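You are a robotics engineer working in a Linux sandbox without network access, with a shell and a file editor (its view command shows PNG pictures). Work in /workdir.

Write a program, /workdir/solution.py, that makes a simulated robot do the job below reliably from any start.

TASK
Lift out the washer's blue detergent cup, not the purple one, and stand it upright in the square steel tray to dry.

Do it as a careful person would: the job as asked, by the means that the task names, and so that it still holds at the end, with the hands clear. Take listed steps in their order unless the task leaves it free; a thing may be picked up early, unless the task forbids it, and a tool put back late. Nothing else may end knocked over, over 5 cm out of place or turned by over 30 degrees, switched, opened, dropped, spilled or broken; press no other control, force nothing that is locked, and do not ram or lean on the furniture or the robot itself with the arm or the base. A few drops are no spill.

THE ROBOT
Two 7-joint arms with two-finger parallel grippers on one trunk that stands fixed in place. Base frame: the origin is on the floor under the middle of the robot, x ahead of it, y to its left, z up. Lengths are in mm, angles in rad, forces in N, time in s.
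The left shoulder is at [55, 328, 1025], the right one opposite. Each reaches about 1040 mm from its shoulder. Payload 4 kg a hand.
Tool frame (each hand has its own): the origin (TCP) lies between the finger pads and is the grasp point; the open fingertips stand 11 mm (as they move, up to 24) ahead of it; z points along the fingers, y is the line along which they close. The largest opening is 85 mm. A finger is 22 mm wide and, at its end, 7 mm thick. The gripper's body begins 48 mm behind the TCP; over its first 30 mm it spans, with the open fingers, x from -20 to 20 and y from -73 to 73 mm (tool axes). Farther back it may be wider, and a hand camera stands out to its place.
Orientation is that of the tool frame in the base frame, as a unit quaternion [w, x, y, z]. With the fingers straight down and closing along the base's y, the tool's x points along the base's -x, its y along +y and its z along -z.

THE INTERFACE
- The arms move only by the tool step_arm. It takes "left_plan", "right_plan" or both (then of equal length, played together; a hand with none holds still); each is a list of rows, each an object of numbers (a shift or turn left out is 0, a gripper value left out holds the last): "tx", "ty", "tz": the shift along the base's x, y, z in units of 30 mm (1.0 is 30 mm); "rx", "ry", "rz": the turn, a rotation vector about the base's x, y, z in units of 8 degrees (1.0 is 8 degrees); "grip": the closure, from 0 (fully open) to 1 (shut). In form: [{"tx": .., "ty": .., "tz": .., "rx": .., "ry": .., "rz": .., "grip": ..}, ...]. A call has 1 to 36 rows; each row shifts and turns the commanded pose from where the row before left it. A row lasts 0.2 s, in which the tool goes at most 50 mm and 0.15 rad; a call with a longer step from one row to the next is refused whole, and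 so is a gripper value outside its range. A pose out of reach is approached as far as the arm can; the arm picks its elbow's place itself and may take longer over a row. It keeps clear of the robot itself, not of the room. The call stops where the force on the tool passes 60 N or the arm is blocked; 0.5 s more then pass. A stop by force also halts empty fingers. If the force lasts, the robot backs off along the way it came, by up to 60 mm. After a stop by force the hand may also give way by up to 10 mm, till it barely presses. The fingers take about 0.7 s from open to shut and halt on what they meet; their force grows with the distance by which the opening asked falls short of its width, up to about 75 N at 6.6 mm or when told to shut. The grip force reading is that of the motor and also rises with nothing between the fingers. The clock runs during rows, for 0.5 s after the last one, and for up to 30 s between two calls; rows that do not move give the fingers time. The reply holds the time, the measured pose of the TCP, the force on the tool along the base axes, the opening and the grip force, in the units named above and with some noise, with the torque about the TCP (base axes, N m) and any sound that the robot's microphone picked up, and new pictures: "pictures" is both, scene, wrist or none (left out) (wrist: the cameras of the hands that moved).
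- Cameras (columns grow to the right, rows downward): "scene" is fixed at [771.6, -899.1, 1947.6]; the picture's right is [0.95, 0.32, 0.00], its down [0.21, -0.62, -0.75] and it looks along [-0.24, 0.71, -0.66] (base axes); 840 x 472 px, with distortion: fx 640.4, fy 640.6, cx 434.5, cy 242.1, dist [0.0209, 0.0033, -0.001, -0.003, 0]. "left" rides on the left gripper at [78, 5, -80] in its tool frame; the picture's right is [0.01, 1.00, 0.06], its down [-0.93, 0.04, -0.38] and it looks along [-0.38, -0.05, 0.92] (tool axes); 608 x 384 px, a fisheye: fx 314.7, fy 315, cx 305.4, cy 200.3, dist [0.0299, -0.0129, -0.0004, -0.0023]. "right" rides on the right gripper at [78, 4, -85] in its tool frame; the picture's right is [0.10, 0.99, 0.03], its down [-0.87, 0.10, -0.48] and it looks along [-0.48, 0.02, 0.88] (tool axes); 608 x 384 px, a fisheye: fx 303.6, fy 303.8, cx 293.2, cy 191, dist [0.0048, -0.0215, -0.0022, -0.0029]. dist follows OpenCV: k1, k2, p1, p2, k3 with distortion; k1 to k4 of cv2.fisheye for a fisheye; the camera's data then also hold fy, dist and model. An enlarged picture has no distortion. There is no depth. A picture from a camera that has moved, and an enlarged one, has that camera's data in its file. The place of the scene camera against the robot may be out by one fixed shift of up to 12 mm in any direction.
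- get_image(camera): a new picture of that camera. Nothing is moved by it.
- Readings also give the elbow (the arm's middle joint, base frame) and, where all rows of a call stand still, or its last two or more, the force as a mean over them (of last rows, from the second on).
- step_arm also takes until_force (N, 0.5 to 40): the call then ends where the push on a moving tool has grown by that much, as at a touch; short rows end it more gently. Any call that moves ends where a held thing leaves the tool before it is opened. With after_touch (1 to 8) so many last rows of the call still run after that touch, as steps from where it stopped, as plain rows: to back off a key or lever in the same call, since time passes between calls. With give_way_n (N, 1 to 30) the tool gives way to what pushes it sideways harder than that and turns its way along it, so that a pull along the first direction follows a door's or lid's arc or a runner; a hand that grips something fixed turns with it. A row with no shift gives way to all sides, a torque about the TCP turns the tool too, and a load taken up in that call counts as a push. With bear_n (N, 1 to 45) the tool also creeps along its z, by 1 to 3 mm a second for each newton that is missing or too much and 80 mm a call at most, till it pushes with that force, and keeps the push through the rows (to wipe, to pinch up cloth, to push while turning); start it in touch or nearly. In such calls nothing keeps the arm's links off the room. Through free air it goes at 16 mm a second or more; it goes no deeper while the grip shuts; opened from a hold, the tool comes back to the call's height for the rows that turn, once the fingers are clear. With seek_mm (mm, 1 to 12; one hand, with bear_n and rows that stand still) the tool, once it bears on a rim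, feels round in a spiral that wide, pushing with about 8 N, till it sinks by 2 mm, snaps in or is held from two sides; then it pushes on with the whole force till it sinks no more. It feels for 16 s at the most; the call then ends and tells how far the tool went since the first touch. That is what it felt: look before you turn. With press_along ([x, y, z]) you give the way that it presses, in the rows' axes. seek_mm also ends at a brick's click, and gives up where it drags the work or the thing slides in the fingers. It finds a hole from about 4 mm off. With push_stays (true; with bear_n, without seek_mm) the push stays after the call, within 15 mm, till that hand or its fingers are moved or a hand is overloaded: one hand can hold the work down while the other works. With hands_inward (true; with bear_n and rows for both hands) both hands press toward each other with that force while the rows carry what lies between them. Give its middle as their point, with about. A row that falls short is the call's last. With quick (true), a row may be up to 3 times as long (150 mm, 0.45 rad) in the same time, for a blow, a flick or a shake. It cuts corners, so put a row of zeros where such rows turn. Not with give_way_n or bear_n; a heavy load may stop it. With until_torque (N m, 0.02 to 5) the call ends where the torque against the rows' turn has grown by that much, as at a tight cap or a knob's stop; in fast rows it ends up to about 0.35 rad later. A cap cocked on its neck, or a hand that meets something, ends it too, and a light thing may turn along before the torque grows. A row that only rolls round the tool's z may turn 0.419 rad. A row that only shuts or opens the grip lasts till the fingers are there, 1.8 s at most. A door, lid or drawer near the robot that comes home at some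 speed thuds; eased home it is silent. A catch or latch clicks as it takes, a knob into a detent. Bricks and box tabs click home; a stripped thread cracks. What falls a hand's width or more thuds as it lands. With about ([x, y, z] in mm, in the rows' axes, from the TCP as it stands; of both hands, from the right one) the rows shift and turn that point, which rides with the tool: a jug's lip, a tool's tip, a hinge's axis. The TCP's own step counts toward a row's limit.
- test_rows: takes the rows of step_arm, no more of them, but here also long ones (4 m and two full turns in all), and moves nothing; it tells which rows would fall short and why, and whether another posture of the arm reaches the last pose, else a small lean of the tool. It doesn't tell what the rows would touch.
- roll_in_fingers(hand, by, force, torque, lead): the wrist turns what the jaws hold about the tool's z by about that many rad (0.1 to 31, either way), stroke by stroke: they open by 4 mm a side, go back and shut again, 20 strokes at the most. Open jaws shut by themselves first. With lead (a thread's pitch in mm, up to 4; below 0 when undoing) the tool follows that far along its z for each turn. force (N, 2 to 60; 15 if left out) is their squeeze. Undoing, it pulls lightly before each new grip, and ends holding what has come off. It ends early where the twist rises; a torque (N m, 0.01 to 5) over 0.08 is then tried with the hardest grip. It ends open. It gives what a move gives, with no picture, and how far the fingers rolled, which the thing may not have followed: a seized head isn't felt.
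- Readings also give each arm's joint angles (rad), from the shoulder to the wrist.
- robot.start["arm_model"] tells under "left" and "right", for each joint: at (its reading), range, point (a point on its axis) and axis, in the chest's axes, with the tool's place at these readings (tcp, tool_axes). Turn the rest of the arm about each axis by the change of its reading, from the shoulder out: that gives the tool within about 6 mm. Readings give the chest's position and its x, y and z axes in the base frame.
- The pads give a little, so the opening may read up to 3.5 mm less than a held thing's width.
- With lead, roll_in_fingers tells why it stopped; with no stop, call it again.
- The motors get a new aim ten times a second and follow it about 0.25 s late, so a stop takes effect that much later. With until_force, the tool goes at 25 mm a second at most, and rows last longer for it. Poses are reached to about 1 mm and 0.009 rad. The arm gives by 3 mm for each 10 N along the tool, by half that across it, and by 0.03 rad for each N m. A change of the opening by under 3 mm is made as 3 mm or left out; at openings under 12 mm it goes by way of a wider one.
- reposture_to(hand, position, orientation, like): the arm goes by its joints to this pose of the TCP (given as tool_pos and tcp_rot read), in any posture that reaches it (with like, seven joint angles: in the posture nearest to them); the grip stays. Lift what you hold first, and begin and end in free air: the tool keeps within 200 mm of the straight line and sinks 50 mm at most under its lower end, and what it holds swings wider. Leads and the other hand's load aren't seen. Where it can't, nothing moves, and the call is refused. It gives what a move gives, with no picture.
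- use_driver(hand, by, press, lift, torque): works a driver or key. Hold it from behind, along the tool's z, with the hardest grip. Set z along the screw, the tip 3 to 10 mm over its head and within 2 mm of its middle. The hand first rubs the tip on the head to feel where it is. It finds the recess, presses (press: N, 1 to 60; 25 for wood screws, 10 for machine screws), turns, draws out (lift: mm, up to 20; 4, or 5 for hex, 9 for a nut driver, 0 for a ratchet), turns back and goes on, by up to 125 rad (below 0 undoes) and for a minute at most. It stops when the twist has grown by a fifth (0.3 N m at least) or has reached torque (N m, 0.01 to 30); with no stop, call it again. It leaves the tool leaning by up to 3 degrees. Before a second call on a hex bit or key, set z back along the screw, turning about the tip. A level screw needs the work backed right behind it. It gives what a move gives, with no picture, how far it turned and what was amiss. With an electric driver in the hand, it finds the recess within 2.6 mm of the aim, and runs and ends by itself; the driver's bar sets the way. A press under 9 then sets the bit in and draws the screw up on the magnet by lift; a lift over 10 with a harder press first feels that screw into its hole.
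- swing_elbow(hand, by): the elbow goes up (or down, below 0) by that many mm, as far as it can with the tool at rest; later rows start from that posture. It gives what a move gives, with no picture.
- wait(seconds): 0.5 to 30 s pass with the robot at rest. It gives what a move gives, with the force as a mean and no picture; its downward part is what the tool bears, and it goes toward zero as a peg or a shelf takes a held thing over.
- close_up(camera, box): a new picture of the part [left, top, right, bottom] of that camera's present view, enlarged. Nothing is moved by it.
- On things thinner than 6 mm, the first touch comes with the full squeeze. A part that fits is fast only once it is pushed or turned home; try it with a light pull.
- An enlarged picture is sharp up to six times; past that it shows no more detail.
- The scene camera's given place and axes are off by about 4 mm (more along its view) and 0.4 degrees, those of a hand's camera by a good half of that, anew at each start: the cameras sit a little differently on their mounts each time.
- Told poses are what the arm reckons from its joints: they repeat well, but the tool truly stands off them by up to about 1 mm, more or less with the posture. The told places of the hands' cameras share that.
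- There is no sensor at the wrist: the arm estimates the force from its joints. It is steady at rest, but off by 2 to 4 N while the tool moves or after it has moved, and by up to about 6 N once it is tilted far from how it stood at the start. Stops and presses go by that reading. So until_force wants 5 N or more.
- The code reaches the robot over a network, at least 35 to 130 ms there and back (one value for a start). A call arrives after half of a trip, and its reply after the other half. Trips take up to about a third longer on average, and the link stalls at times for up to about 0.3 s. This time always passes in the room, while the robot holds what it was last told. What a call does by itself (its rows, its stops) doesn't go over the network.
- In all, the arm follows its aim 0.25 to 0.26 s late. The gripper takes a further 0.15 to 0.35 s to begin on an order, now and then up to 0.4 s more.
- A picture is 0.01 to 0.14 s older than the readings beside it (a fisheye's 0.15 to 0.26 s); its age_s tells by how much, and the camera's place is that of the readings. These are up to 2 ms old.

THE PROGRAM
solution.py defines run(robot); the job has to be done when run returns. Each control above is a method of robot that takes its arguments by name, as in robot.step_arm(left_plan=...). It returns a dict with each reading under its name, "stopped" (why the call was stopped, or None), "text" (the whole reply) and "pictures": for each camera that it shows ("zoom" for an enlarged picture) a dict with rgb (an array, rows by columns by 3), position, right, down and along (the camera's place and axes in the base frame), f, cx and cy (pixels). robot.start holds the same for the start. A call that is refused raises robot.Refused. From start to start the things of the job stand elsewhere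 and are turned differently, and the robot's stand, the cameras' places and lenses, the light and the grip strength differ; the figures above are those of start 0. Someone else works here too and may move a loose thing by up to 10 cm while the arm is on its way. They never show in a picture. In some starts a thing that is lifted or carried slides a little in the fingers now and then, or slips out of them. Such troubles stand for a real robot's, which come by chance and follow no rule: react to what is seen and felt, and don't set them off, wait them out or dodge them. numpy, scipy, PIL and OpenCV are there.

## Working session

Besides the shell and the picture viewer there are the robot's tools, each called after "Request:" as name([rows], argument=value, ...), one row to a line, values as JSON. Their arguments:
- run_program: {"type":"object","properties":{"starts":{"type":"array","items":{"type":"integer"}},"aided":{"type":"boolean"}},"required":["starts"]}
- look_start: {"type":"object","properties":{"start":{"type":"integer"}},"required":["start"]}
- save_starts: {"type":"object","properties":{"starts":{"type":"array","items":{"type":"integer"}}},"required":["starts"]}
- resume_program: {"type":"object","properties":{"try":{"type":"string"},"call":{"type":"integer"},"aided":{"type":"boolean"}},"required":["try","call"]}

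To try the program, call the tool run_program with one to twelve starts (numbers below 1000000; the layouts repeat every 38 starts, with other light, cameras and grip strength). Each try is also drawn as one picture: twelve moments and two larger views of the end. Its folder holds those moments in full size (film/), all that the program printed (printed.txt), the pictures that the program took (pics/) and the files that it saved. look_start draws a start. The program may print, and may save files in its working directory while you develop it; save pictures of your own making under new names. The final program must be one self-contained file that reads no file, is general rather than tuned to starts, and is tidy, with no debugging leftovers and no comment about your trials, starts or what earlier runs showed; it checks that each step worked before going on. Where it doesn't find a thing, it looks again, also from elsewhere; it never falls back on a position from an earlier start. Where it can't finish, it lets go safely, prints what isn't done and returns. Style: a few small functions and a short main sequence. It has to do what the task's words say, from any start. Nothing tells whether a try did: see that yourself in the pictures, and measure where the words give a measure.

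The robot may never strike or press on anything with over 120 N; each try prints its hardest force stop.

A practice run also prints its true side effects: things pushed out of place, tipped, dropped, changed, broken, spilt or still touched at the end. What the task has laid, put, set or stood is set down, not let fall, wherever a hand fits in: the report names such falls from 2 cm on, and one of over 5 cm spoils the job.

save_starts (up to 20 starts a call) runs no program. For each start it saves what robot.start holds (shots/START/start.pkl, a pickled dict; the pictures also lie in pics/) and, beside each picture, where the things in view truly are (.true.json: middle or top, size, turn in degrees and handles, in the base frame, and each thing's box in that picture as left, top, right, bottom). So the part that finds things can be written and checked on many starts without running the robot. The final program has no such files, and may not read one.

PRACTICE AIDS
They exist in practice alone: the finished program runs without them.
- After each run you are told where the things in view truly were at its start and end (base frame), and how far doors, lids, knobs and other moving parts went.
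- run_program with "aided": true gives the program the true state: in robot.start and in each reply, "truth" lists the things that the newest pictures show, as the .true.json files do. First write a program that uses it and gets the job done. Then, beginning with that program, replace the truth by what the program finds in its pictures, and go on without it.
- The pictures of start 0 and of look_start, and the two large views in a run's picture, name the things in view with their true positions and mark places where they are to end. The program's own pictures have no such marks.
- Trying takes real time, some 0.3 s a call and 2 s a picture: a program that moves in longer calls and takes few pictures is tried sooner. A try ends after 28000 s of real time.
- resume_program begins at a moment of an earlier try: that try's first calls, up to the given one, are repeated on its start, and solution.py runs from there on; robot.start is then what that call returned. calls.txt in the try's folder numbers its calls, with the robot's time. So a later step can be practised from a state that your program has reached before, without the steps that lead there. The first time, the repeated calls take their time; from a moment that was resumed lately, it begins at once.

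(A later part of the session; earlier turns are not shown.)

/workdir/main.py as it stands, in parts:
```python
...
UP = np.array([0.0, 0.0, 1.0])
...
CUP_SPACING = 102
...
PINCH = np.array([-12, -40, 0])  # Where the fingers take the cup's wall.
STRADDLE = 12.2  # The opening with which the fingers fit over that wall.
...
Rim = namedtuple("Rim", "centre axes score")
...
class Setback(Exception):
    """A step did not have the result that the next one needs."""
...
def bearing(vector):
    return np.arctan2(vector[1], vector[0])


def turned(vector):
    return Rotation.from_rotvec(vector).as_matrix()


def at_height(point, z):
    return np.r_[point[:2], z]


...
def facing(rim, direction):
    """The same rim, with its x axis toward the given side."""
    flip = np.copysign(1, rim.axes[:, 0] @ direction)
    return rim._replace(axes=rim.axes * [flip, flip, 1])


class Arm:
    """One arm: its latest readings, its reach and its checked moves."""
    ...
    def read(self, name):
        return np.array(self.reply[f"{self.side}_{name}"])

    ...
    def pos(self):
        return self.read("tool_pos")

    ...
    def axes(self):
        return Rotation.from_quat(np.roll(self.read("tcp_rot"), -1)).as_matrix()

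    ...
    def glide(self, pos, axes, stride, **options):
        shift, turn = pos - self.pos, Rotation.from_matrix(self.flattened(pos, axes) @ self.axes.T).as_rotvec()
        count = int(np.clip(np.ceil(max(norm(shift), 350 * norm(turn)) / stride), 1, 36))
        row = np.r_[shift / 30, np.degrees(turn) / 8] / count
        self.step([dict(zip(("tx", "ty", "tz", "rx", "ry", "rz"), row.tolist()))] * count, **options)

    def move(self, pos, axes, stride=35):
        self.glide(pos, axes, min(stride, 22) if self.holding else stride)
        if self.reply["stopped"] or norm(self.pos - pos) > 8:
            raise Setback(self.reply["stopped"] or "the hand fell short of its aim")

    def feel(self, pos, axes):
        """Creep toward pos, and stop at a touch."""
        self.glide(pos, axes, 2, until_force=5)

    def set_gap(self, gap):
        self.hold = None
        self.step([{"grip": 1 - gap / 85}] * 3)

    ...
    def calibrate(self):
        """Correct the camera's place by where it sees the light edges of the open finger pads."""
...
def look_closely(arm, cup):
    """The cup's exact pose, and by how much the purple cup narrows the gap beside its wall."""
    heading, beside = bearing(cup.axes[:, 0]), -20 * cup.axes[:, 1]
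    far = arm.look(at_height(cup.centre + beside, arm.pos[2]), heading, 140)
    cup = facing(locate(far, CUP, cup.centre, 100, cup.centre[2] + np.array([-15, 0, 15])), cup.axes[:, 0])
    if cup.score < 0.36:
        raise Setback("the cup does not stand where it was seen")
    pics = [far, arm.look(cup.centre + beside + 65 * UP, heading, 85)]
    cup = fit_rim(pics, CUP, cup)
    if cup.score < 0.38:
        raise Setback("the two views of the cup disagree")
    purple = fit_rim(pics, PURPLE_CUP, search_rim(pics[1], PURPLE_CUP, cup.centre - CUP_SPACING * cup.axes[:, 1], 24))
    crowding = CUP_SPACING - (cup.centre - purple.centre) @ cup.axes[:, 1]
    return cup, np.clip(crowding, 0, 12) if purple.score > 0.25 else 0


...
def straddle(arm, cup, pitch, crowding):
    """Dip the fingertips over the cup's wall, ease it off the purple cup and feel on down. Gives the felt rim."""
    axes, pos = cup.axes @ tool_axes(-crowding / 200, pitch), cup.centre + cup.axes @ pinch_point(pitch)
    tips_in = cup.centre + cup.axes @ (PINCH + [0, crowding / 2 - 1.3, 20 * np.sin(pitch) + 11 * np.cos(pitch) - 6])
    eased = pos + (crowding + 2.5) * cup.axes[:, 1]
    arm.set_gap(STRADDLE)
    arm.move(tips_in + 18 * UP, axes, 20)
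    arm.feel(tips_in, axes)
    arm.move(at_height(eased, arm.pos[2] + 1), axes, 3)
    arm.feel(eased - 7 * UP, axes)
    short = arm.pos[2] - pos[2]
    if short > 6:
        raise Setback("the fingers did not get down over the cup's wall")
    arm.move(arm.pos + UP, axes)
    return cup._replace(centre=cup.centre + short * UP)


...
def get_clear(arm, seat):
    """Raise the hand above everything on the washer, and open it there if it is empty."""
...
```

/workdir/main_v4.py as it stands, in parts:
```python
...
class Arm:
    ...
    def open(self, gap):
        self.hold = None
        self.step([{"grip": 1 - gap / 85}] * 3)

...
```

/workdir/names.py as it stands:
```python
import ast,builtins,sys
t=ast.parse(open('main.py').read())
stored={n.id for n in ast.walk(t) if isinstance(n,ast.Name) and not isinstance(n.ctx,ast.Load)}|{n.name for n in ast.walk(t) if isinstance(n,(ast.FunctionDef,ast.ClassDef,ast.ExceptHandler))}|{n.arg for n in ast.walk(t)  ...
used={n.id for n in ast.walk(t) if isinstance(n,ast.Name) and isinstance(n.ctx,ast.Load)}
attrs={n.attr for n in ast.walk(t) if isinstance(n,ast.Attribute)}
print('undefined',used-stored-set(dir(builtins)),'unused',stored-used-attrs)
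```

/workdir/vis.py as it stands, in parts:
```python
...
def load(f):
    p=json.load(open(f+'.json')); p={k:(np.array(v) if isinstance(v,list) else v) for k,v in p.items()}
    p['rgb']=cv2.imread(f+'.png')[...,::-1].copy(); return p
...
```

Request:
run_program(starts=[1003,15,1033,1025,1032,1035,1037,61], aided=true)

```text
start 1003: the program ran to its end; ended at 106 s after 59 calls; force stops 0; side effects: none; picture: runs/030_start1003/film.png
truly, at the start (base frame, mm): detergent cup middle [751.0, 121.0, 1252.0], turned -132.0 degrees; steel tray middle [853.0, -278.0, 1349.0], turned 167.0 degrees; dryer door middle [208.0, -626.0, 903.0], turned to 0.0 degrees (shut 0.0, open 105.0); washer dispenser drawer middle [729.0, 141.0, 1252.0], slid to 192.1 (shut 0.0, open 215.0); washer door middle [678.0, -119.0, 903.0], turned to 0.0 degrees (shut 0.0, open 105.0)
truly, at the end (base frame, mm): detergent cup middle [829.0, -303.0, 1364.0], turned 176.0 degrees; steel tray middle [853.0, -278.0, 1349.0], turned 167.0 degrees; washer program dial middle [521.0, -276.0, 1268.0], turned to 0.0 degrees (shut 0.0, open 280.0); washer start button middle [617.0, -178.0, 1239.0], slid to -0.0 (shut 0.0, open 2.0); washer spin speed button middle [684.0, -104.0, 1239.0], slid to -0.0 (shut 0.0, open 2.0); washer temperature button middle [713.0, -72.0, 1239.0], slid to -0.0 (shut 0.0, open 2.0); washer dispenser drawer middle [729.0, 141.0, 1252.0], slid to 192.0 (shut 0.0, open 215.0); washer power button middle [746.0, -38.0, 1239.0], slid to -0.0 (shut 0.0, open 2.0)
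truly, parts that move: dryer door turns from 0 (shut) to 105 (open) degrees: 0 at the start, 0 to 0 on the way, 0 at the end; washer dispenser drawer slides from 0 (shut) to 215 (open) mm: 192.1 at the start, 192 to 192.1 on the way, 192 at the end; washer door turns from 0 (shut) to 105 (open) degrees: 0 at the start, 0 to 0 on the way, 0 at the end; washer temperature button slides from 0 (shut) to 2 (open) mm: -0 at the start, -0 to -0 on the way, -0 at the end; washer power button slides from 0 (shut) to 2 (open) mm: -0 at the start, -0 to -0 on the way, -0 at the end; washer spin speed button slides from 0 (shut) to 2 (open) mm: -0 at the start, -0 to -0 on the way, -0 at the end; washer start button slides from 0 (shut) to 2 (open) mm: -0 at the start, -0 to -0 on the way, -0 at the end; washer program dial turns from 0 (shut) to 280 (open) degrees: 0 at the start, 0 to 0 on the way, 0 at the end
=strad p30 +0.2 | =strad p30 +8.4* | practice drop 51 -0 | Setback: practice | =strad p32 +0.8 | =strad p32 +5.8 | =stand p32 +17.5* | The blue cup stands upright in the tray.

start 15: the program ran to its end; ended at 132 s after 76 calls; force stops 0; side effects: none; picture: runs/030_start15/film.png
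truly, at the start (base frame, mm): detergent cup middle [751.0, 121.0, 1252.0], turned -132.0 degrees; steel tray middle [853.0, -278.0, 1349.0], turned 167.0 degrees; dryer water drawer middle [405.0, -500.0, 1252.0], slid to 0.0 (shut 0.0, open 215.0); washer program dial middle [521.0, -276.0, 1268.0], turned to 0.0 degrees (shut 0.0, open 280.0); washer start button middle [617.0, -178.0, 1239.0], slid to -0.0 (shut 0.0, open 2.0); washer signal button middle [655.0, -136.0, 1239.0], slid to -0.0 (shut 0.0, open 2.0); washer spin speed button middle [684.0, -104.0, 1239.0], slid to -0.0 (shut 0.0, open 2.0); dryer door middle [208.0, -626.0, 903.0], turned to 0.0 degrees (shut 0.0, open 105.0); washer dispenser drawer middle [729.0, 141.0, 1252.0], slid to 192.1 (shut 0.0, open 215.0); washer door middle [678.0, -119.0, 903.0], turned to 0.0 degrees (shut 0.0, open 105.0); washer temperature button middle [713.0, -72.0, 1239.0], slid to -0.0 (shut 0.0, open 2.0)
truly, at the end (base frame, mm): detergent cup middle [846.0, -275.0, 1364.0], turned 178.0 degrees; steel tray middle [853.0, -278.0, 1349.0], turned 167.0 degrees; washer program dial middle [521.0, -276.0, 1268.0], turned to 0.0 degrees (shut 0.0, open 280.0); washer start button middle [617.0, -178.0, 1239.0], slid to -0.0 (shut 0.0, open 2.0); dryer water drawer middle [405.0, -500.0, 1252.0], slid to 0.0 (shut 0.0, open 215.0); washer signal button middle [655.0, -136.0, 1239.0], slid to -0.0 (shut 0.0, open 2.0); washer spin speed button middle [684.0, -104.0, 1239.0], slid to -0.0 (shut 0.0, open 2.0); washer temperature button middle [713.0, -72.0, 1239.0], slid to -0.0 (shut 0.0, open 2.0); washer dispenser drawer middle [727.0, 143.0, 1252.0], slid to 194.1 (shut 0.0, open 215.0); dryer power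 button middle [280.0, -550.0, 1239.0], slid to -0.0 (shut 0.0, open 2.0); washer power button middle [746.0, -38.0, 1239.0], slid to -0.0 (shut 0.0, open 2.0)
truly, parts that move: dryer water drawer slides from 0 (shut) to 215 (open) mm: 0 at the start, 0 to 0 on the way, 0 at the end; washer program dial turns from 0 (shut) to 280 (open) degrees: 0 at the start, 0 to 0 on the way, 0 at the end; washer start button slides from 0 (shut) to 2 (open) mm: -0 at the start, -0 to -0 on the way, -0 at the end; washer signal button slides from 0 (shut) to 2 (open) mm: -0 at the start, -0 to -0 on the way, -0 at the end; washer spin speed button slides from 0 (shut) to 2 (open) mm: -0 at the start, -0 to -0 on the way, -0 at the end; dryer door turns from 0 (shut) to 105 (open) degrees: 0 at the start, 0 to 0 on the way, 0 at the end; washer dispenser drawer slides from 0 (shut) to 215 (open) mm: 192.1 at the start, 192.1 to 194.1 on the way, 194.1 at the end; washer door turns from 0 (shut) to 105 (open) degrees: 0 at the start, 0 to 0 on the way, 0 at the end
=strad p31 -0.3 | =strad p31 +8.9* | practice drop 77 -3 | Setback: practice | =strad p29 -0.6* | =strad p29 +6.9* | Setback: stopped in row 4 (right hand): the held thing left the tool; the commanded pose is now the measured one | =strad p30 -0.4 | =strad p30 +5.8 | =stand p30 +25.9* | The blue cup stands upright in the tray.

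start 1033: the program ran to its end; ended at 108 s after 61 calls; force stops 0; side effects: none; picture: runs/030_start1033/film.png
truly, at the start (base frame, mm): detergent cup middle [748.0, 121.0, 1246.0], turned -134.0 degrees; steel tray middle [794.0, -139.0, 1343.0], turned 40.0 degrees; dryer water drawer middle [396.0, -482.0, 1246.0], slid to 0.0 (shut 0.0, open 215.0); washer program dial middle [517.0, -262.0, 1262.0], turned to 0.0 degrees (shut 0.0, open 280.0); washer start button middle [617.0, -167.0, 1233.0], slid to -0.0 (shut 0.0, open 2.0); washer signal button middle [655.0, -125.0, 1233.0], slid to -0.0 (shut 0.0, open 2.0); dryer door middle [196.0, -604.0, 897.0], turned to 0.0 degrees (shut 0.0, open 105.0); washer spin speed button middle [685.0, -94.0, 1233.0], slid to -0.0 (shut 0.0, open 2.0); washer dispenser drawer middle [735.0, 151.0, 1246.0], slid to 193.8 (shut 0.0, open 215.0); washer door middle [679.0, -110.0, 897.0], turned to 0.0 degrees (shut 0.0, open 105.0); washer temperature button middle [715.0, -64.0, 1233.0], slid to -0.0 (shut 0.0, open 2.0)
truly, at the end (base frame, mm): detergent cup middle [774.0, -141.0, 1358.0], turned -163.0 degrees; steel tray middle [794.0, -139.0, 1343.0], turned 40.0 degrees; washer program dial middle [517.0, -262.0, 1262.0], turned to 0.0 degrees (shut 0.0, open 280.0); washer start button middle [617.0, -167.0, 1233.0], slid to -0.0 (shut 0.0, open 2.0); washer signal button middle [655.0, -125.0, 1233.0], slid to -0.0 (shut 0.0, open 2.0); washer spin speed button middle [685.0, -94.0, 1233.0], slid to -0.0 (shut 0.0, open 2.0); washer temperature button middle [715.0, -64.0, 1233.0], slid to -0.0 (shut 0.0, open 2.0); dryer water drawer middle [396.0, -482.0, 1246.0],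 slid to 0.0 (shut 0.0, open 215.0); washer power button middle [748.0, -30.0, 1233.0], slid to -0.0 (shut 0.0, open 2.0); washer dispenser drawer middle [735.0, 151.0, 1246.0], slid to 193.7 (shut 0.0, open 215.0)
truly, parts that move: dryer water drawer slides from 0 (shut) to 215 (open) mm: 0 at the start, 0 to 0 on the way, 0 at the end; washer program dial turns from 0 (shut) to 280 (open) degrees: 0 at the start, 0 to 0 on the way, 0 at the end; washer start button slides from 0 (shut) to 2 (open) mm: -0 at the start, -0 to -0 on the way, -0 at the end; washer signal button slides from 0 (shut) to 2 (open) mm: -0 at the start, -0 to -0 on the way, -0 at the end; dryer door turns from 0 (shut) to 105 (open) degrees: 0 at the start, 0 to 0 on the way, 0 at the end; washer spin speed button slides from 0 (shut) to 2 (open) mm: -0 at the start, -0 to -0 on the way, -0 at the end; washer dispenser drawer slides from 0 (shut) to 215 (open) mm: 193.8 at the start, 193.7 to 193.8 on the way, 193.7 at the end; washer door turns from 0 (shut) to 105 (open) degrees: 0 at the start, 0 to 0 on the way, 0 at the end
=strad p35 -0.4 | =strad p35 +7.4* | practice drop 74 -1 | Setback: practice | =strad p35 -0.5 | =strad p35 +7.5* | =stand p35 +15.7* | The blue cup stands upright in the tray.

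start 1025: the program ran to its end; ended at 157 s after 95 calls; force stops 0; side effects: none; picture: runs/030_start1025/film.png
truly, at the start (base frame, mm): detergent cup middle [759.0, 245.0, 1251.0], turned -129.0 degrees; steel tray middle [900.0, -134.0, 1348.0], turned 84.0 degrees; washer program dial middle [557.0, -167.0, 1267.0], turned to 0.0 degrees (shut 0.0, open 280.0); washer start button middle [647.0, -64.0, 1238.0], slid to -0.0 (shut 0.0, open 2.0); dryer door middle [267.0, -537.0, 902.0], turned to 0.0 degrees (shut 0.0, open 105.0); washer dispenser drawer middle [736.0, 264.0, 1251.0], slid to 195.0 (shut 0.0, open 215.0); washer signal button middle [682.0, -19.0, 1238.0], slid to -0.0 (shut 0.0, open 2.0)
truly, at the end (base frame, mm): detergent cup middle [882.0, -145.0, 1363.0], turned -175.0 degrees; steel tray middle [900.0, -134.0, 1348.0], turned 84.0 degrees; washer program dial middle [557.0, -167.0, 1267.0], turned to 0.0 degrees (shut 0.0, open 280.0); dryer water drawer middle [456.0, -398.0, 1251.0], slid to 0.0 (shut 0.0, open 215.0); washer start button middle [647.0, -64.0, 1238.0], slid to -0.0 (shut 0.0, open 2.0); washer signal button middle [682.0, -19.0, 1238.0], slid to -0.0 (shut 0.0, open 2.0); washer dispenser drawer middle [732.0, 266.0, 1251.0], slid to 199.2 (shut 0.0, open 215.0); washer spin speed button middle [709.0, 14.0, 1238.0], slid to -0.0 (shut 0.0, open 2.0); washer temperature button middle [736.0, 48.0, 1238.0], slid to -0.0 (shut 0.0, open 2.0)
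truly, parts that move: washer program dial turns from 0 (shut) to 280 (open) degrees: 0 at the start, 0 to 0 on the way, 0 at the end; washer start button slides from 0 (shut) to 2 (open) mm: -0 at the start, -0 to -0 on the way, -0 at the end; dryer door turns from 0 (shut) to 105 (open) degrees: 0 at the start, 0 to 0 on the way, 0 at the end; washer dispenser drawer slides from 0 (shut) to 215 (open) mm: 195 at the start, 194.8 to 199.2 on the way, 199.2 at the end; washer signal button slides from 0 (shut) to 2 (open) mm: -0 at the start, -0 to -0 on the way, -0 at the end; washer power button slides from 0 (shut) to 2 (open) mm: -0 at the start, -0 to -0 on the way, -0 at the end; washer door turns from 0 (shut) to 105 (open) degrees: 0 at the start, 0 to 0 on the way, 0 at the end; washer spin speed button slides from 0 (shut) to 2 (open) mm: -0 at the start, -0 to -0 on the way, -0 at the end
=strad p21 +0.9 | =strad p21 +10.1* | Setback: stopped in row 7 (right hand): the held thing left the tool; the commanded pose is now the measured one | =strad p18 -0.4 | =strad p18 +8.9* | Setback: stopped in row 4 (right hand): the held thing left the tool; the commanded pose is now the measured one | =strad p21 -0.0 | =strad p21 +13.3* | Setback: the fingers did not get down over the cup's wall | =strad p21 +0.8 | =strad p21 +8.8* | =stand p21 +25.3* | The blue cup stands upright in the tray.

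start 1032: the program ran to its end; ended at 105 s after 61 calls; force stops 0; side effects: none; picture: runs/030_start1032/film.png
truly, at the start (base frame, mm): detergent cup middle [713.0, 121.0, 1238.0], turned -135.0 degrees; steel tray middle [870.0, -396.0, 1335.0], turned -54.0 degrees; washer program dial middle [466.0, -266.0, 1254.0], turned to 0.0 degrees (shut 0.0, open 280.0); dryer water drawer middle [340.0, -484.0, 1238.0], slid to 0.0 (shut 0.0, open 215.0); washer door middle [631.0, -118.0, 889.0], turned to 0.0 degrees (shut 0.0, open 105.0); washer dispenser drawer middle [692.0, 142.0, 1238.0], slid to 195.1 (shut 0.0, open 215.0)
truly, at the end (base frame, mm): detergent cup middle [856.0, -394.0, 1350.0], turned 162.0 degrees; steel tray middle [870.0, -396.0, 1335.0], turned -54.0 degrees; washer program dial middle [466.0, -266.0, 1254.0], turned to 0.0 degrees (shut 0.0, open 280.0); dryer water drawer middle [340.0, -484.0, 1238.0], slid to 0.0 (shut 0.0, open 215.0); washer dispenser drawer middle [692.0, 143.0, 1238.0], slid to 195.3 (shut 0.0, open 215.0); washer temperature button middle [669.0, -73.0, 1225.0], slid to -0.0 (shut 0.0, open 2.0)
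truly, parts that move: washer program dial turns from 0 (shut) to 280 (open) degrees: 0 at the start, 0 to 0 on the way, 0 at the end; dryer water drawer slides from 0 (shut) to 215 (open) mm: 0 at the start, 0 to 0 on the way, 0 at the end; washer door turns from 0 (shut) to 105 (open) degrees: 0 at the start, 0 to 0 on the way, 0 at the end; washer dispenser drawer slides from 0 (shut) to 215 (open) mm: 195.1 at the start, 195.1 to 195.3 on the way, 195.3 at the end; washer temperature button slides from 0 (shut) to 2 (open) mm: -0 at the start, -0 to -0 on the way, -0 at the end; washer power button slides from 0 (shut) to 2 (open) mm: -0 at the start, -0 to -0 on the way, -0 at the end; washer spin speed button slides from 0 (shut) to 2 (open) mm: -0 at the start, -0 to -0 on the way, -0 at the end
=strad p29 +0.5 | =strad p29 +7.9* | practice drop 40 -4 | Setback: practice | =strad p30 +2.4 | =strad p30 +8.1* | =stand p30 +18.5* | The blue cup stands upright in the tray.

start 1035: the program ran to its end; ended at 129 s after 75 calls; force stops 0; side effects: none; picture: runs/030_start1035/film.png
truly, at the start (base frame, mm): detergent cup middle [748.0, 175.0, 1251.0], turned -129.0 degrees; steel tray middle [712.0, -277.0, 1348.0], turned 130.0 degrees; dryer water drawer middle [446.0, -469.0, 1251.0], slid to 0.0 (shut 0.0, open 215.0); washer program dial middle [547.0, -238.0, 1267.0], turned to 0.0 degrees (shut 0.0, open 280.0); dryer door middle [258.0, -608.0, 902.0], turned to 0.0 degrees (shut 0.0, open 105.0); washer dispenser drawer middle [725.0, 194.0, 1251.0], slid to 195.6 (shut 0.0, open 215.0)
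truly, at the end (base frame, mm): detergent cup middle [711.0, -277.0, 1363.0], turned -173.0 degrees; steel tray middle [712.0, -277.0, 1348.0], turned 130.0 degrees; washer program dial middle [547.0, -238.0, 1267.0], turned to 0.0 degrees (shut 0.0, open 280.0); dryer water drawer middle [446.0, -469.0, 1251.0], slid to 0.0 (shut 0.0, open 215.0); washer spin speed button middle [699.0, -56.0, 1238.0], slid to -0.0 (shut 0.0, open 2.0); washer dispenser drawer middle [724.0, 195.0, 1251.0], slid to 196.9 (shut 0.0, open 215.0); washer temperature button middle [726.0, -22.0, 1238.0], slid to -0.0 (shut 0.0, open 2.0)
truly, parts that move: dryer water drawer slides from 0 (shut) to 215 (open) mm: 0 at the start, 0 to 0 on the way, 0 at the end; washer program dial turns from 0 (shut) to 280 (open) degrees: 0 at the start, 0 to 0 on the way, 0 at the end; dryer door turns from 0 (shut) to 105 (open) degrees: 0 at the start, 0 to 0 on the way, 0 at the end; washer dispenser drawer slides from 0 (shut) to 215 (open) mm: 195.6 at the start, 195.6 to 196.9 on the way, 196.9 at the end; washer temperature button slides from 0 (shut) to 2 (open) mm: -0 at the start, -0 to -0 on the way, -0 at the end; washer power button slides from 0 (shut) to 2 (open) mm: -0 at the start, -0 to -0 on the way, -0 at the end; washer door turns from 0 (shut) to 105 (open) degrees: 0 at the start, 0 to 0 on the way, 0 at the end; washer start button slides from 0 (shut) to 2 (open) mm: -0 at the start, -0 to -0 on the way, -0 at the end
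=strad p28 -0.3 | =strad p28 +4.0 | practice drop 85 -1 | Setback: practice | =strad p26 +3.4 | =strad p26 +18.9* | Setback: the fingers did not get down over the cup's wall | =strad p28 -0.1 | =strad p28 +4.4 | =stand p28 +16.6* | The blue cup stands upright in the tray.

start 1037: the program ran to its end; ended at 115 s after 61 calls; force stops 0; side effects: none; picture: runs/030_start1037/film.png
truly, at the start (base frame, mm): detergent cup middle [665.0, -398.0, 1240.0], turned -177.0 degrees; steel tray middle [613.0, -649.0, 1338.0], turned -57.0 degrees; washer door middle [444.0, -521.0, 891.0], turned to 0.0 degrees (shut 0.0, open 105.0); washer dispenser drawer middle [664.0, -368.0, 1240.0], slid to 195.7 (shut 0.0, open 215.0); softener cup middle [670.0, -500.0, 1240.0], turned -177.0 degrees
truly, at the end (base frame, mm): detergent cup middle [606.0, -650.0, 1352.0], turned 142.0 degrees; steel tray middle [613.0, -649.0, 1338.0], turned -57.0 degrees; softener cup middle [670.0, -501.0, 1240.0], turned -177.0 degrees; washer dispenser drawer middle [664.0, -369.0, 1240.0], slid to 195.3 (shut 0.0, open 215.0)
truly, parts that move: washer door turns from 0 (shut) to 105 (open) degrees: 0 at the start, 0 to 0 on the way, 0 at the end; washer dispenser drawer slides from 0 (shut) to 215 (open) mm: 195.7 at the start, 195.3 to 195.7 on the way, 195.3 at the end; washer power button slides from 0 (shut) to 2 (open) mm: -0 at the start, -0 to -0 on the way, -0 at the end; washer temperature button slides from 0 (shut) to 2 (open) mm: -0 at the start, -0 to -0 on the way, -0 at the end; washer spin speed button slides from 0 (shut) to 2 (open) mm: -0 at the start, -0 to -0 on the way, -0 at the end; washer start button slides from 0 (shut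) to 2 (open) mm: -0 at the start, -0 to -0 on the way, -0 at the end
=strad p46 -0.2 | =strad p46 +11.1* | practice drop 86 2 | Setback: practice | =strad p46 +0.6 | =strad p46 +5.2* | =stand p46 +17.3* | The blue cup stands upright in the tray.

start 61: the program ran to its end; ended at 115 s after 61 calls; force stops 0; side effects: none; picture: runs/030_start61/film.png
truly, at the start (base frame, mm): detergent cup middle [470.0, 584.0, 1237.0], turned -91.0 degrees; steel tray middle [773.0, 484.0, 1335.0], turned -24.0 degrees; washer dispenser drawer middle [440.0, 584.0, 1238.0], slid to 196.8 (shut 0.0, open 215.0); washer program dial middle [566.0, 134.0, 1253.0], turned to 0.0 degrees (shut 0.0, open 280.0); dryer door middle [566.0, -335.0, 888.0], turned to 0.0 degrees (shut 0.0, open 105.0); washer door middle [580.0, 356.0, 888.0], turned to 0.0 degrees (shut 0.0, open 105.0); softener cup middle [572.0, 583.0, 1237.0], turned -91.0 degrees; dryer water drawer middle [629.0, -110.0, 1238.0], slid to 0.0 (shut 0.0, open 215.0)
truly, at the end (base frame, mm): detergent cup middle [764.0, 467.0, 1349.0], turned -169.0 degrees; steel tray middle [773.0, 484.0, 1335.0], turned -24.0 degrees; washer dispenser drawer middle [440.0, 584.0, 1238.0], slid to 196.6 (shut 0.0, open 215.0); dryer door middle [566.0, -335.0, 888.0], turned to 0.0 degrees (shut 0.0, open 105.0); softener cup middle [573.0, 582.0, 1237.0], turned -91.0 degrees; dryer water drawer middle [629.0, -110.0, 1238.0], slid to 0.0 (shut 0.0, open 215.0); washer program dial middle [566.0, 134.0, 1253.0], turned to 0.0 degrees (shut 0.0, open 280.0)
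truly, parts that move: washer dispenser drawer slides from 0 (shut) to 215 (open) mm: 196.8 at the start, 196.2 to 196.8 on the way, 196.6 at the end; washer program dial turns from 0 (shut) to 280 (open) degrees: 0 at the start, 0 to 0 on the way, 0 at the end; dryer door turns from 0 (shut) to 105 (open) degrees: 0 at the start, 0 to 0 on the way, 0 at the end; washer door turns from 0 (shut) to 105 (open) degrees: 0 at the start, 0 to 0 on the way, 0 at the end; dryer water drawer slides from 0 (shut) to 215 (open) mm: 0 at the start, 0 to 0 on the way, 0 at the end; dryer temperature button slides from 0 (shut) to 2 (open) mm: -0 at the start, -0 to -0 on the way, -0 at the end; dryer power button slides from 0 (shut) to 2 (open) mm: -0 at the start, -0 to -0 on the way, -0 at the end; washer start button slides from 0 (shut) to 2 (open) mm: -0 at the start, -0 to -0 on the way, -0 at the end
=strad p42 -0.5 | =strad p42 +6.7* | practice drop 80 -3 | Setback: practice | =strad p42 -0.6 | =strad p42 +5.4* | =stand p42 +14.5* | The blue cup stands upright in the tray.
```

```bash
cd /workdir && for r in 030_start15 030_start1025; do echo == $r; grep -v "fit deter 1\|move/look\|fit steel\|fit softe" runs/$r/log.txt | sed -e 's/ tray \[.*INHAND/ INHAND/' -e 's/ tray \[.*//' -e 's/stopped in //' -e 's/(right hand): //' -e 's/; the comm.*INH/ INH/' -e 's/the force on.*//' | grep -B7 -A3 "STOP row . the held" | cut -c1-210; done
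```

```text
== 030_start15
36 feel/_f t 65.2 [ 781.5   92.5 1298.4] h47 p29 gap 12.1 F [-0.5 -0.6  0.9] q [ 0.4  0.8  0.2  0.4 -0.6  1.   0.5] STOP row 9 
=strad p29 -0.6*
37 move/straddle t 66.2 [ 777.6   97.  1299.4] h47 p29 gap 12.1 F [-0.7 -2.6  0.7] q [ 0.4  0.8  0.2  0.4 -0.6  1.   0.5]  
38 feel/_f t 68.9 [ 776.6   96.9 1285.9] h46 p29 gap 12.1 F [0.2 0.4 0.2] q [ 0.5  0.7  0.2  0.5 -0.6  0.9  0.5] STOP row 11 
=strad p29 +6.9*
39 move/straddle t 69.6 [ 776.9   97.  1286.6] h46 p29 gap 12.1 F [-0.2  0.3 -1.5] q [ 0.5  0.7  0.2  0.5 -0.6  0.9  0.5]  
40 set_gap/pick_up t 71.2 [ 777.3   96.6 1287.7] h47 p29 gap 4.7 F [-0.9 -1.1  1.6] q [ 0.5  0.7  0.2  0.5 -0.6  1.   0.5]  INH [-25.1 -41.   28.5] t0
41 move/get_clear t 72.5 [ 777.2   96.8 1341.8] h46 p25 gap 0.0 F [-1.6 -0.3 -3.4] q [ 0.4  0.8  0.2  0.4 -0.6  1.   0.5] STOP row 4 the held thing left the tool; the commanded pose is now the 
Setback: row 4 the held thing left the tool; the commanded pose is now the measured one
42 move/get_clear t 73.9 [ 777.3   96.5 1397.4] h47 p18 gap 0.0 F [-0.7 -1.4 -4.5] q [ 0.4  0.7  0.1  0.3 -0.6  0.9  0.5]  
43 move/get_clear t 75.2 [ 776.7   97.1 1436.3] h46 p12 gap 0.0 F [ 0.2 -2.3 -1.9] q [ 0.4  0.7  0.1  0.3 -0.7  0.8  0.5]  
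== 030_start1025
17 feel/_f t 31.4 [ 784.4  211.9 1293.1] h51 p19 gap 12.1 F [-2.2 -1.4 -3.2] q [ 0.4  1.  -0.8  0.3  0.3  0.7  0.3]  
=strad p21 +0.9
18 move/straddle t 32.4 [ 780.5  215.  1294.6] h52 p19 gap 12.1 F [-0.6 -1.1 -2.4] q [ 0.4  1.  -0.8  0.3  0.3  0.8  0.4]  
19 feel/_f t 34.5 [ 780.   215.  1288.3] h52 p20 gap 12.1 F [-1.9 -1.   0.2] q [ 0.4  1.  -0.7  0.3  0.3  0.8  0.4] STOP row 8 
=strad p21 +10.1*
20 move/straddle t 35.3 [ 780.4  214.5 1289.1] h52 p20 gap 12.1 F [-3.4 -0.5 -1. ] q [ 0.4  1.  -0.8  0.3  0.3  0.8  0.3]  
21 set_gap/pick_up t 36.9 [ 780.   215.4 1289.7] h52 p20 gap 3.6 F [-3.8  0.2 -0.1] q [ 0.4  1.  -0.8  0.3  0.3  0.8  0.3]  INH [-33.9 -39.4  21.6] t0
22 move/get_clear t 39.0 [ 780.3  214.9 1379.3] h52 p6 gap 0.0 F [-3.1 -1.7 -3.2] q [ 0.4  0.9 -0.8  0.3  0.2  0.6  0.4] STOP row 7 the held thing left the tool; the commanded pose is now the 
Setback: row 7 the held thing left the tool; the commanded pose is now the measured one
23 move/get_clear t 40.7 [ 757.3  201.8 1433.9] h52 p4 gap 0.0 F [-3.3  0.4 -2.7] q [ 0.4  0.8 -0.8  0.3  0.2  0.6  0.4]  
24 move/get_clear t 42.3 [ 725.8  184.5 1479.2] h52 p5 gap 0.0 F [-2.3 -0.5 -2.5] q [ 0.4  0.8 -0.8  0.3  0.2  0.7  0.3]  
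--
36 feel/_f t 60.0 [ 787.4  224.  1292. ] h52 p17 gap 12.8 F [-3.4 -0.8 -3.5] q [ 0.4  1.  -0.7  0.3  0.2  0.7  0.4]  
=strad p18 -0.4
37 move/straddle t 61.1 [ 783.1  227.2 1292.7] h52 p17 gap 12.8 F [-2.6 -0.5 -2.9] q [ 0.4  1.  -0.7  0.3  0.2  0.7  0.4]  
38 feel/_f t 63.0 [ 783.7  226.4 1289.2] h52 p18 gap 12.8 F [-2.7  0.  -1.8] q [ 0.5  1.  -0.7  0.3  0.2  0.8  0.4] STOP row 7 
=strad p18 +8.9*
39 move/straddle t 63.8 [ 783.6  227.7 1289.8] h52 p18 gap 12.8 F [-1.2 -1.4 -2.4] q [ 0.5  1.  -0.7  0.3  0.2  0.7  0.4]  
40 set_gap/pick_up t 65.4 [ 784.6  226.  1291.6] h52 p18 gap 3.6 F [-0.2 -0.8 -0.9] q [ 0.5  1.  -0.7  0.3  0.2  0.7  0.4]  INH [-35.3 -39.2  20.2] t1
41 move/get_clear t 66.8 [ 783.5  226.2 1345.6] h52 p10 gap 0.0 F [-3.2 -0.2 -3.1] q [ 0.4  0.9 -0.7  0.3  0.2  0.6  0.4] STOP row 4 the held thing left the tool; the commanded pose is now the 
Setback: row 4 the held thing left the tool; the commanded pose is now the measured one
42 move/get_clear t 68.3 [ 774.2  220.7 1400.6] h52 p4 gap 0.0 F [-2.5 -0.6 -2.9] q [ 0.4  0.9 -0.7  0.3  0.1  0.6  0.4]  
43 move/get_clear t 69.7 [ 749.8  205.6 1440.5] h52 p4 gap 0.0 F [-1.  -0.1 -4.2] q [ 0.4  0.8 -0.7  0.3  0.1  0.6  0.4]  
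```

```bash
cd /workdir && cat > mkexp.py <<'E'
import pickle,sys,numpy as np
n=sys.argv[1]
st=pickle.load(open(f'shots/{n}/start.pkl','rb'))
am={s:{k:np.array(v).tolist() for k,v in st['arm_model'][s].items()} for s in ('left','right')}
print(f'''
def run(robot):
    np.set_printoptions(precision=1, suppress=True, linewidth=200)
    class R:
        start = {{**robot.start, "arm_model": {am!r}}}
        def __getattr__(s, k): return getattr(robot, k)
    arm = Arm(R(), "right")
    p0, a0 = arm.pos, arm.axes
    def show():
        r = robot.get_image(camera="right")
        t = r['truth']; t = t.get('things', t) if isinstance(t, dict) else t
        T = {{x['name']: x for x in t}}
        c = T.get('detergent cup'); d = T.get('washer dispenser drawer')
        print((arm.pos - p0) @ turned(bearing(a0[:, 2]) * UP), 'p%.0f' % np.degrees(np.arcsin(-arm.axes[2, 2])), arm.read('finger_gap'), arm.read('gripper_force'), arm.read('wrist_force'), c and ((c['centre'] - arm.pos) @ arm.axes), c and c['tilt'], d and d['now'], (arm.reply['stopped'] or '')[:20])
    show()
    for h, stride in {sys.argv[2]}:
        arm.glide(p0 + h * UP, a0, stride); show()
        if arm.read('finger_gap') < 1: break
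''')
E
(cat main.py; python3 mkexp.py 1025 "[(h,5) for h in range(10,100,10)]") > solution.py
```

```text
(no output)
```

Request:
resume_program(try="030_start1025", call=21, aided=true)

```text
start 1025: the program ran to its end; ended at 47 s after 17 calls; force stops 0; side effects: washer soap cup was dropped, not set down; detergent cup was let fall 5 cm into its place; picture: runs/031_start1025/film.png
truly, at the start (base frame, mm): detergent cup middle [759.0, 245.0, 1251.0], turned -129.0 degrees; steel tray middle [900.0, -134.0, 1348.0], turned 84.0 degrees; washer program dial middle [557.0, -167.0, 1267.0], turned to 0.0 degrees (shut 0.0, open 280.0); washer start button middle [647.0, -64.0, 1238.0], slid to -0.0 (shut 0.0, open 2.0); dryer door middle [267.0, -537.0, 902.0], turned to 0.0 degrees (shut 0.0, open 105.0); washer dispenser drawer middle [736.0, 264.0, 1251.0], slid to 195.0 (shut 0.0, open 215.0); washer signal button middle [682.0, -19.0, 1238.0], slid to -0.0 (shut 0.0, open 2.0)
truly, at the end (base frame, mm): detergent cup middle [768.0, 251.0, 1267.0], turned -129.0 degrees; steel tray middle [900.0, -134.0, 1348.0], turned 84.0 degrees; washer dispenser drawer middle [736.0, 264.0, 1251.0], slid to 195.0 (shut 0.0, open 215.0); softener cup middle [839.0, 180.0, 1251.0], turned -129.0 degrees
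truly, parts that move: washer program dial turns from 0 (shut) to 280 (open) degrees: 0 at the start, 0 to 0 on the way, 0 at the end; washer start button slides from 0 (shut) to 2 (open) mm: -0 at the start, -0 to -0 on the way, -0 at the end; dryer door turns from 0 (shut) to 105 (open) degrees: 0 at the start, 0 to 0 on the way, 0 at the end; washer dispenser drawer slides from 0 (shut) to 215 (open) mm: 195 at the start, 195 to 195 on the way, 195 at the end; washer signal button slides from 0 (shut) to 2 (open) mm: -0 at the start, -0 to -0 on the way, -0 at the end; washer door turns from 0 (shut) to 105 (open) degrees: 0 at the start, 0 to 0 on the way, 0 at the end
[0. 0. 0.] p20 3.6 25.9 [-3.8  0.2 -0.1] [-34.  -39.3  21.6] 0 195.0 
[ 0.3 -0.1  9. ] p18 3.6 26.2 [-2.  -0.2 -2.9] [-34.8 -38.8  22.3] 3 195.0 
[-0.4 -0.5 20.7] p17 3.6 27.1 [-3.4 -1.1 -3.4] [-34.8 -39.   22.4] 3 195.0 
[ 0.7  0.3 29.6] p16 3.6 26.1 [-3.1  0.7 -2.7] [-35.1 -38.6  22.5] 5 195.0 
[-0.5  0.4 39.8] p14 3.6 26.8 [-2.9 -0.6 -2.9] [-34.8 -38.4  22.5] 6 195.0 
[ 0.2 -0.3 50.2] p13 3.6 26.5 [-1.5 -0.8 -4.9] [-35.4 -38.9  22.7] 7 195.0 
[-0.1 -0.3 60.6] p11 3.6 26.4 [-3.   0.6 -3.7] [-35.  -38.1  22.9] 9 195.0 
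[-0.4  0.6 69.7] p10 3.6 26.8 [-3.4 -0.1 -4.2] [-34.5 -38.1  22.5] 10 195.0 
[ 0.3 -0.  80. ] p8 0.0 24.6 [-2.9 -1.6 -4.4] [-99.1 -30.1  34.8] 35 195.0 stopped in row 3 (ri
```

Request:
resume_program(try="030_start1025", call=40, aided=true)

```text
start 1025: the program ran to its end; ended at 66 s after 3 calls; force stops 0; side effects: washer soap cup is still touched; washer soap cup was dropped, not set down; picture: runs/032_start1025/film.png
truly, at the start (base frame, mm): detergent cup middle [759.0, 245.0, 1251.0], turned -129.0 degrees; steel tray middle [900.0, -134.0, 1348.0], turned 84.0 degrees; washer program dial middle [557.0, -167.0, 1267.0], turned to 0.0 degrees (shut 0.0, open 280.0); washer start button middle [647.0, -64.0, 1238.0], slid to -0.0 (shut 0.0, open 2.0); dryer door middle [267.0, -537.0, 902.0], turned to 0.0 degrees (shut 0.0, open 105.0); washer dispenser drawer middle [736.0, 264.0, 1251.0], slid to 195.0 (shut 0.0, open 215.0); washer signal button middle [682.0, -19.0, 1238.0], slid to -0.0 (shut 0.0, open 2.0)
truly, at the end (base frame, mm): detergent cup middle [772.0, 231.0, 1275.0], turned -112.0 degrees; steel tray middle [900.0, -134.0, 1348.0], turned 84.0 degrees; washer dispenser drawer middle [742.0, 259.0, 1251.0], slid to 187.0 (shut 0.0, open 215.0); softener cup middle [857.0, 183.0, 1251.0], turned -119.0 degrees
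truly, parts that move: washer program dial turns from 0 (shut) to 280 (open) degrees: 0 at the start, 0 to 0 on the way, 0 at the end; washer start button slides from 0 (shut) to 2 (open) mm: -0 at the start, -0 to -0 on the way, -0 at the end; dryer door turns from 0 (shut) to 105 (open) degrees: 0 at the start, 0 to 0 on the way, 0 at the end; washer dispenser drawer slides from 0 (shut) to 215 (open) mm: 195 at the start, 187 to 195 on the way, 187 at the end; washer signal button slides from 0 (shut) to 2 (open) mm: -0 at the start, -0 to -0 on the way, -0 at the end
[0. 0. 0.] p15 0.0 24.2 [-2.7 -2.7 -1.8] [-38.9  -7.5   2.9] 4 187.0 
[ 0.1 -0.2  9.6] p13 0.0 24.7 [-2.7 -0.5 -2.4] [-58.7  -9.1  12.2] 28 187.0
```

```bash
cd /workdir && (cat main.py; python3 mkexp.py 1025 "[(55,14)]+[(h,3) for h in range(64,100,4)]") > solution.py
```

```text
(no output)
```

Request:
resume_program(try="030_start1025", call=21, aided=true)

```text
start 1025: the program ran to its end; ended at 38 s after 3 calls; force stops 0; side effects: none; picture: runs/033_start1025/film.png
truly, at the start (base frame, mm): detergent cup middle [759.0, 245.0, 1251.0], turned -129.0 degrees; steel tray middle [900.0, -134.0, 1348.0], turned 84.0 degrees; washer program dial middle [557.0, -167.0, 1267.0], turned to 0.0 degrees (shut 0.0, open 280.0); washer start button middle [647.0, -64.0, 1238.0], slid to -0.0 (shut 0.0, open 2.0); dryer door middle [267.0, -537.0, 902.0], turned to 0.0 degrees (shut 0.0, open 105.0); washer dispenser drawer middle [736.0, 264.0, 1251.0], slid to 195.0 (shut 0.0, open 215.0); washer signal button middle [682.0, -19.0, 1238.0], slid to -0.0 (shut 0.0, open 2.0)
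truly, at the end (base frame, mm): detergent cup middle [761.0, 242.0, 1251.0], turned -138.0 degrees; steel tray middle [900.0, -134.0, 1348.0], turned 84.0 degrees; washer dispenser drawer middle [736.0, 264.0, 1251.0], slid to 195.0 (shut 0.0, open 215.0); softener cup middle [839.0, 180.0, 1251.0], turned -129.0 degrees; washer program dial middle [557.0, -167.0, 1267.0], turned to 0.0 degrees (shut 0.0, open 280.0)
truly, parts that move: washer program dial turns from 0 (shut) to 280 (open) degrees: 0 at the start, 0 to 0 on the way, 0 at the end; washer start button slides from 0 (shut) to 2 (open) mm: -0 at the start, -0 to -0 on the way, -0 at the end; dryer door turns from 0 (shut) to 105 (open) degrees: 0 at the start, 0 to 0 on the way, 0 at the end; washer dispenser drawer slides from 0 (shut) to 215 (open) mm: 195 at the start, 195 to 195 on the way, 195 at the end; washer signal button slides from 0 (shut) to 2 (open) mm: -0 at the start, -0 to -0 on the way, -0 at the end
[0. 0. 0.] p20 3.6 25.9 [-3.8  0.2 -0.1] [-34.  -39.3  21.6] 0 195.0 
[-0.4 -0.  54.6] p12 0.0 24.5 [-2.7 -0.7 -4. ] [-89.3 -30.7  29.3] 0 195.0 stopped in row 4 (ri
```

```bash
cd /workdir && python3 - <<'E'
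s=open('main.py').read()
old='''    arm.feel(tips_in, axes)
    arm.move(at_height(eased, arm.pos[2] + 1), axes, 3)
    arm.feel(eased - 7 * UP, axes)
'''
new='''    arm.feel(tips_in, axes)
    arm.set_gap(0)
    arm.move(at_height(eased, arm.pos[2] + 1), axes, 3)
    arm.set_gap(STRADDLE)
    arm.feel(eased - 7 * UP, axes)
'''
assert old in s; s=s.replace(old,new)
old='''"""Dip the fingertips over the cup's wall, ease it off the purple cup and feel on down. Gives the felt rim."""'''
new='''"""Nip the cup's wall to square it, ease it off the purple cup and feel on down over it. Gives the felt rim."""'''
assert old in s; s=s.replace(old,new)
old="crowding = CUP_SPACING - (cup.centre - purple.centre) @ cup.axes[:, 1]"
assert old in s; s=s.replace(old,"crowding = CUP_SPACING - abs((cup.centre - purple.centre) @ purple.axes[:, 1])")
open('main.py','w').write(s)
E
python3 names.py
cat > mkres.py <<'E'
import pickle,sys,numpy as np,json
n=sys.argv[1]
st=pickle.load(open(f'shots/{n}/start.pkl','rb'))
am={s:{k:np.array(v).tolist() for k,v in st['arm_model'][s].items()} for s in ('left','right')}
x,y,z,yaw=map(float,sys.argv[2:6])
print(f'''
# ---- practice: resume ----
def get_ready(robot):
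    robot.start = {{**robot.start, "arm_model": {am!r}}}
    arm = Arm(robot, "{sys.argv[6] if len(sys.argv) > 6 else 'right'}")
    c = np.array([{x}, {y}, {z} + 33])
    seat = facing(Rim(c, turned(np.radians({yaw}) * UP), 1), np.cross(UP, c))
    get_clear(arm, seat)
    arm.calibrate()
    return arm, seat
_SN = SimpleNamespace
def SimpleNamespace(**k): return _SN(**{{**k, 'seat_felt': True}})
''')
E
(cat main.py dbg.py; python3 mkres.py 1025 759 245 1251 -129) > solution.py
```

```text
undefined set() unused {'__init__', '_', 'run'}
```

Request:
resume_program(try="033_start1025", call=24, aided=true)

```text
start 1025: the program ran to its end; ended at 217 s after 98 calls; force stops 0; side effects: washer soap cup was dropped, not set down; detergent cup was let fall 15 cm into its place; picture: runs/034_start1025/film.png
truly, at the start (base frame, mm): detergent cup middle [759.0, 245.0, 1251.0], turned -129.0 degrees; steel tray middle [900.0, -134.0, 1348.0], turned 84.0 degrees; washer program dial middle [557.0, -167.0, 1267.0], turned to 0.0 degrees (shut 0.0, open 280.0); washer start button middle [647.0, -64.0, 1238.0], slid to -0.0 (shut 0.0, open 2.0); dryer door middle [267.0, -537.0, 902.0], turned to 0.0 degrees (shut 0.0, open 105.0); washer dispenser drawer middle [736.0, 264.0, 1251.0], slid to 195.0 (shut 0.0, open 215.0); washer signal button middle [682.0, -19.0, 1238.0], slid to -0.0 (shut 0.0, open 2.0)
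truly, at the end (base frame, mm): detergent cup middle [731.0, 171.0, 1291.0], turned -63.0 degrees; steel tray middle [900.0, -134.0, 1348.0], turned 84.0 degrees; washer program dial middle [557.0, -167.0, 1267.0], turned to 0.0 degrees (shut 0.0, open 280.0); washer signal button middle [682.0, -19.0, 1238.0], slid to -0.0 (shut 0.0, open 2.0); washer dispenser drawer middle [736.0, 264.0, 1251.0], slid to 195.0 (shut 0.0, open 215.0); washer spin speed button middle [709.0, 14.0, 1238.0], slid to -0.0 (shut 0.0, open 2.0); washer temperature button middle [736.0, 48.0, 1238.0], slid to -0.0 (shut 0.0, open 2.0); dryer water drawer middle [456.0, -398.0, 1251.0], slid to 0.0 (shut 0.0, open 215.0)
truly, parts that move: washer program dial turns from 0 (shut) to 280 (open) degrees: 0 at the start, 0 to 0 on the way, 0 at the end; washer start button slides from 0 (shut) to 2 (open) mm: -0 at the start, -0 to -0 on the way, -0 at the end; dryer door turns from 0 (shut) to 105 (open) degrees: 0 at the start, 0 to 0 on the way, 0 at the end; washer dispenser drawer slides from 0 (shut) to 215 (open) mm: 195 at the start, 195 to 195 on the way, 195 at the end; washer signal button slides from 0 (shut) to 2 (open) mm: -0 at the start, -0 to -0 on the way, -0 at the end; washer power button slides from 0 (shut) to 2 (open) mm: -0 at the start, -0 to -0 on the way, -0 at the end; washer temperature button slides from 0 (shut) to 2 (open) mm: -0 at the start, -0 to -0 on the way, -0 at the end; washer spin speed button slides from 0 (shut) to 2 (open) mm: -0 at the start, -0 to -0 on the way, -0 at the end
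Setback: the cup or the tray is out of reach | Setback: the cup or the tray is out of reach | Setback: the cup or the tray is out of reach | Setback: the cup or the tray is out of reach | Setback: the cup or the tray is out of reach | Setback: the cup or the tray is out of reach | Setback: the cup or the tray is out of reach | Setback: the cup or the tray is out of reach | Not done: the blue cup was not seen standing in the tray (every attempt failed).
```

```bash
cd /workdir && cat > skew.py <<'E'

# ---- practice: set the cup back askew a few times, to rehearse the re-grasp ----
_gc = get_clear; _cases = [(8, 0, -3), (-8, 0, -3), (4, 9, -7)]; _home = []
def get_clear(arm, seat):
    if arm.holding and _cases:
        yaw, dx, dy = _cases.pop(0)
        if not _home: _home.append((arm.pos, arm.axes))
        p, a = _home[0]
        R = turned(np.radians(yaw) * UP); off = seat.axes @ PINCH
        arm.glide(p - off + R @ off + seat.axes @ [dx, dy, 22], R @ a, 8)
        arm.set_gap(12.5)
        raise Setback(f'practice {yaw}')
    _gc(arm, seat)
E
cat main.py dbg.py skew.py > solution.py
```

```text
(no output)
```

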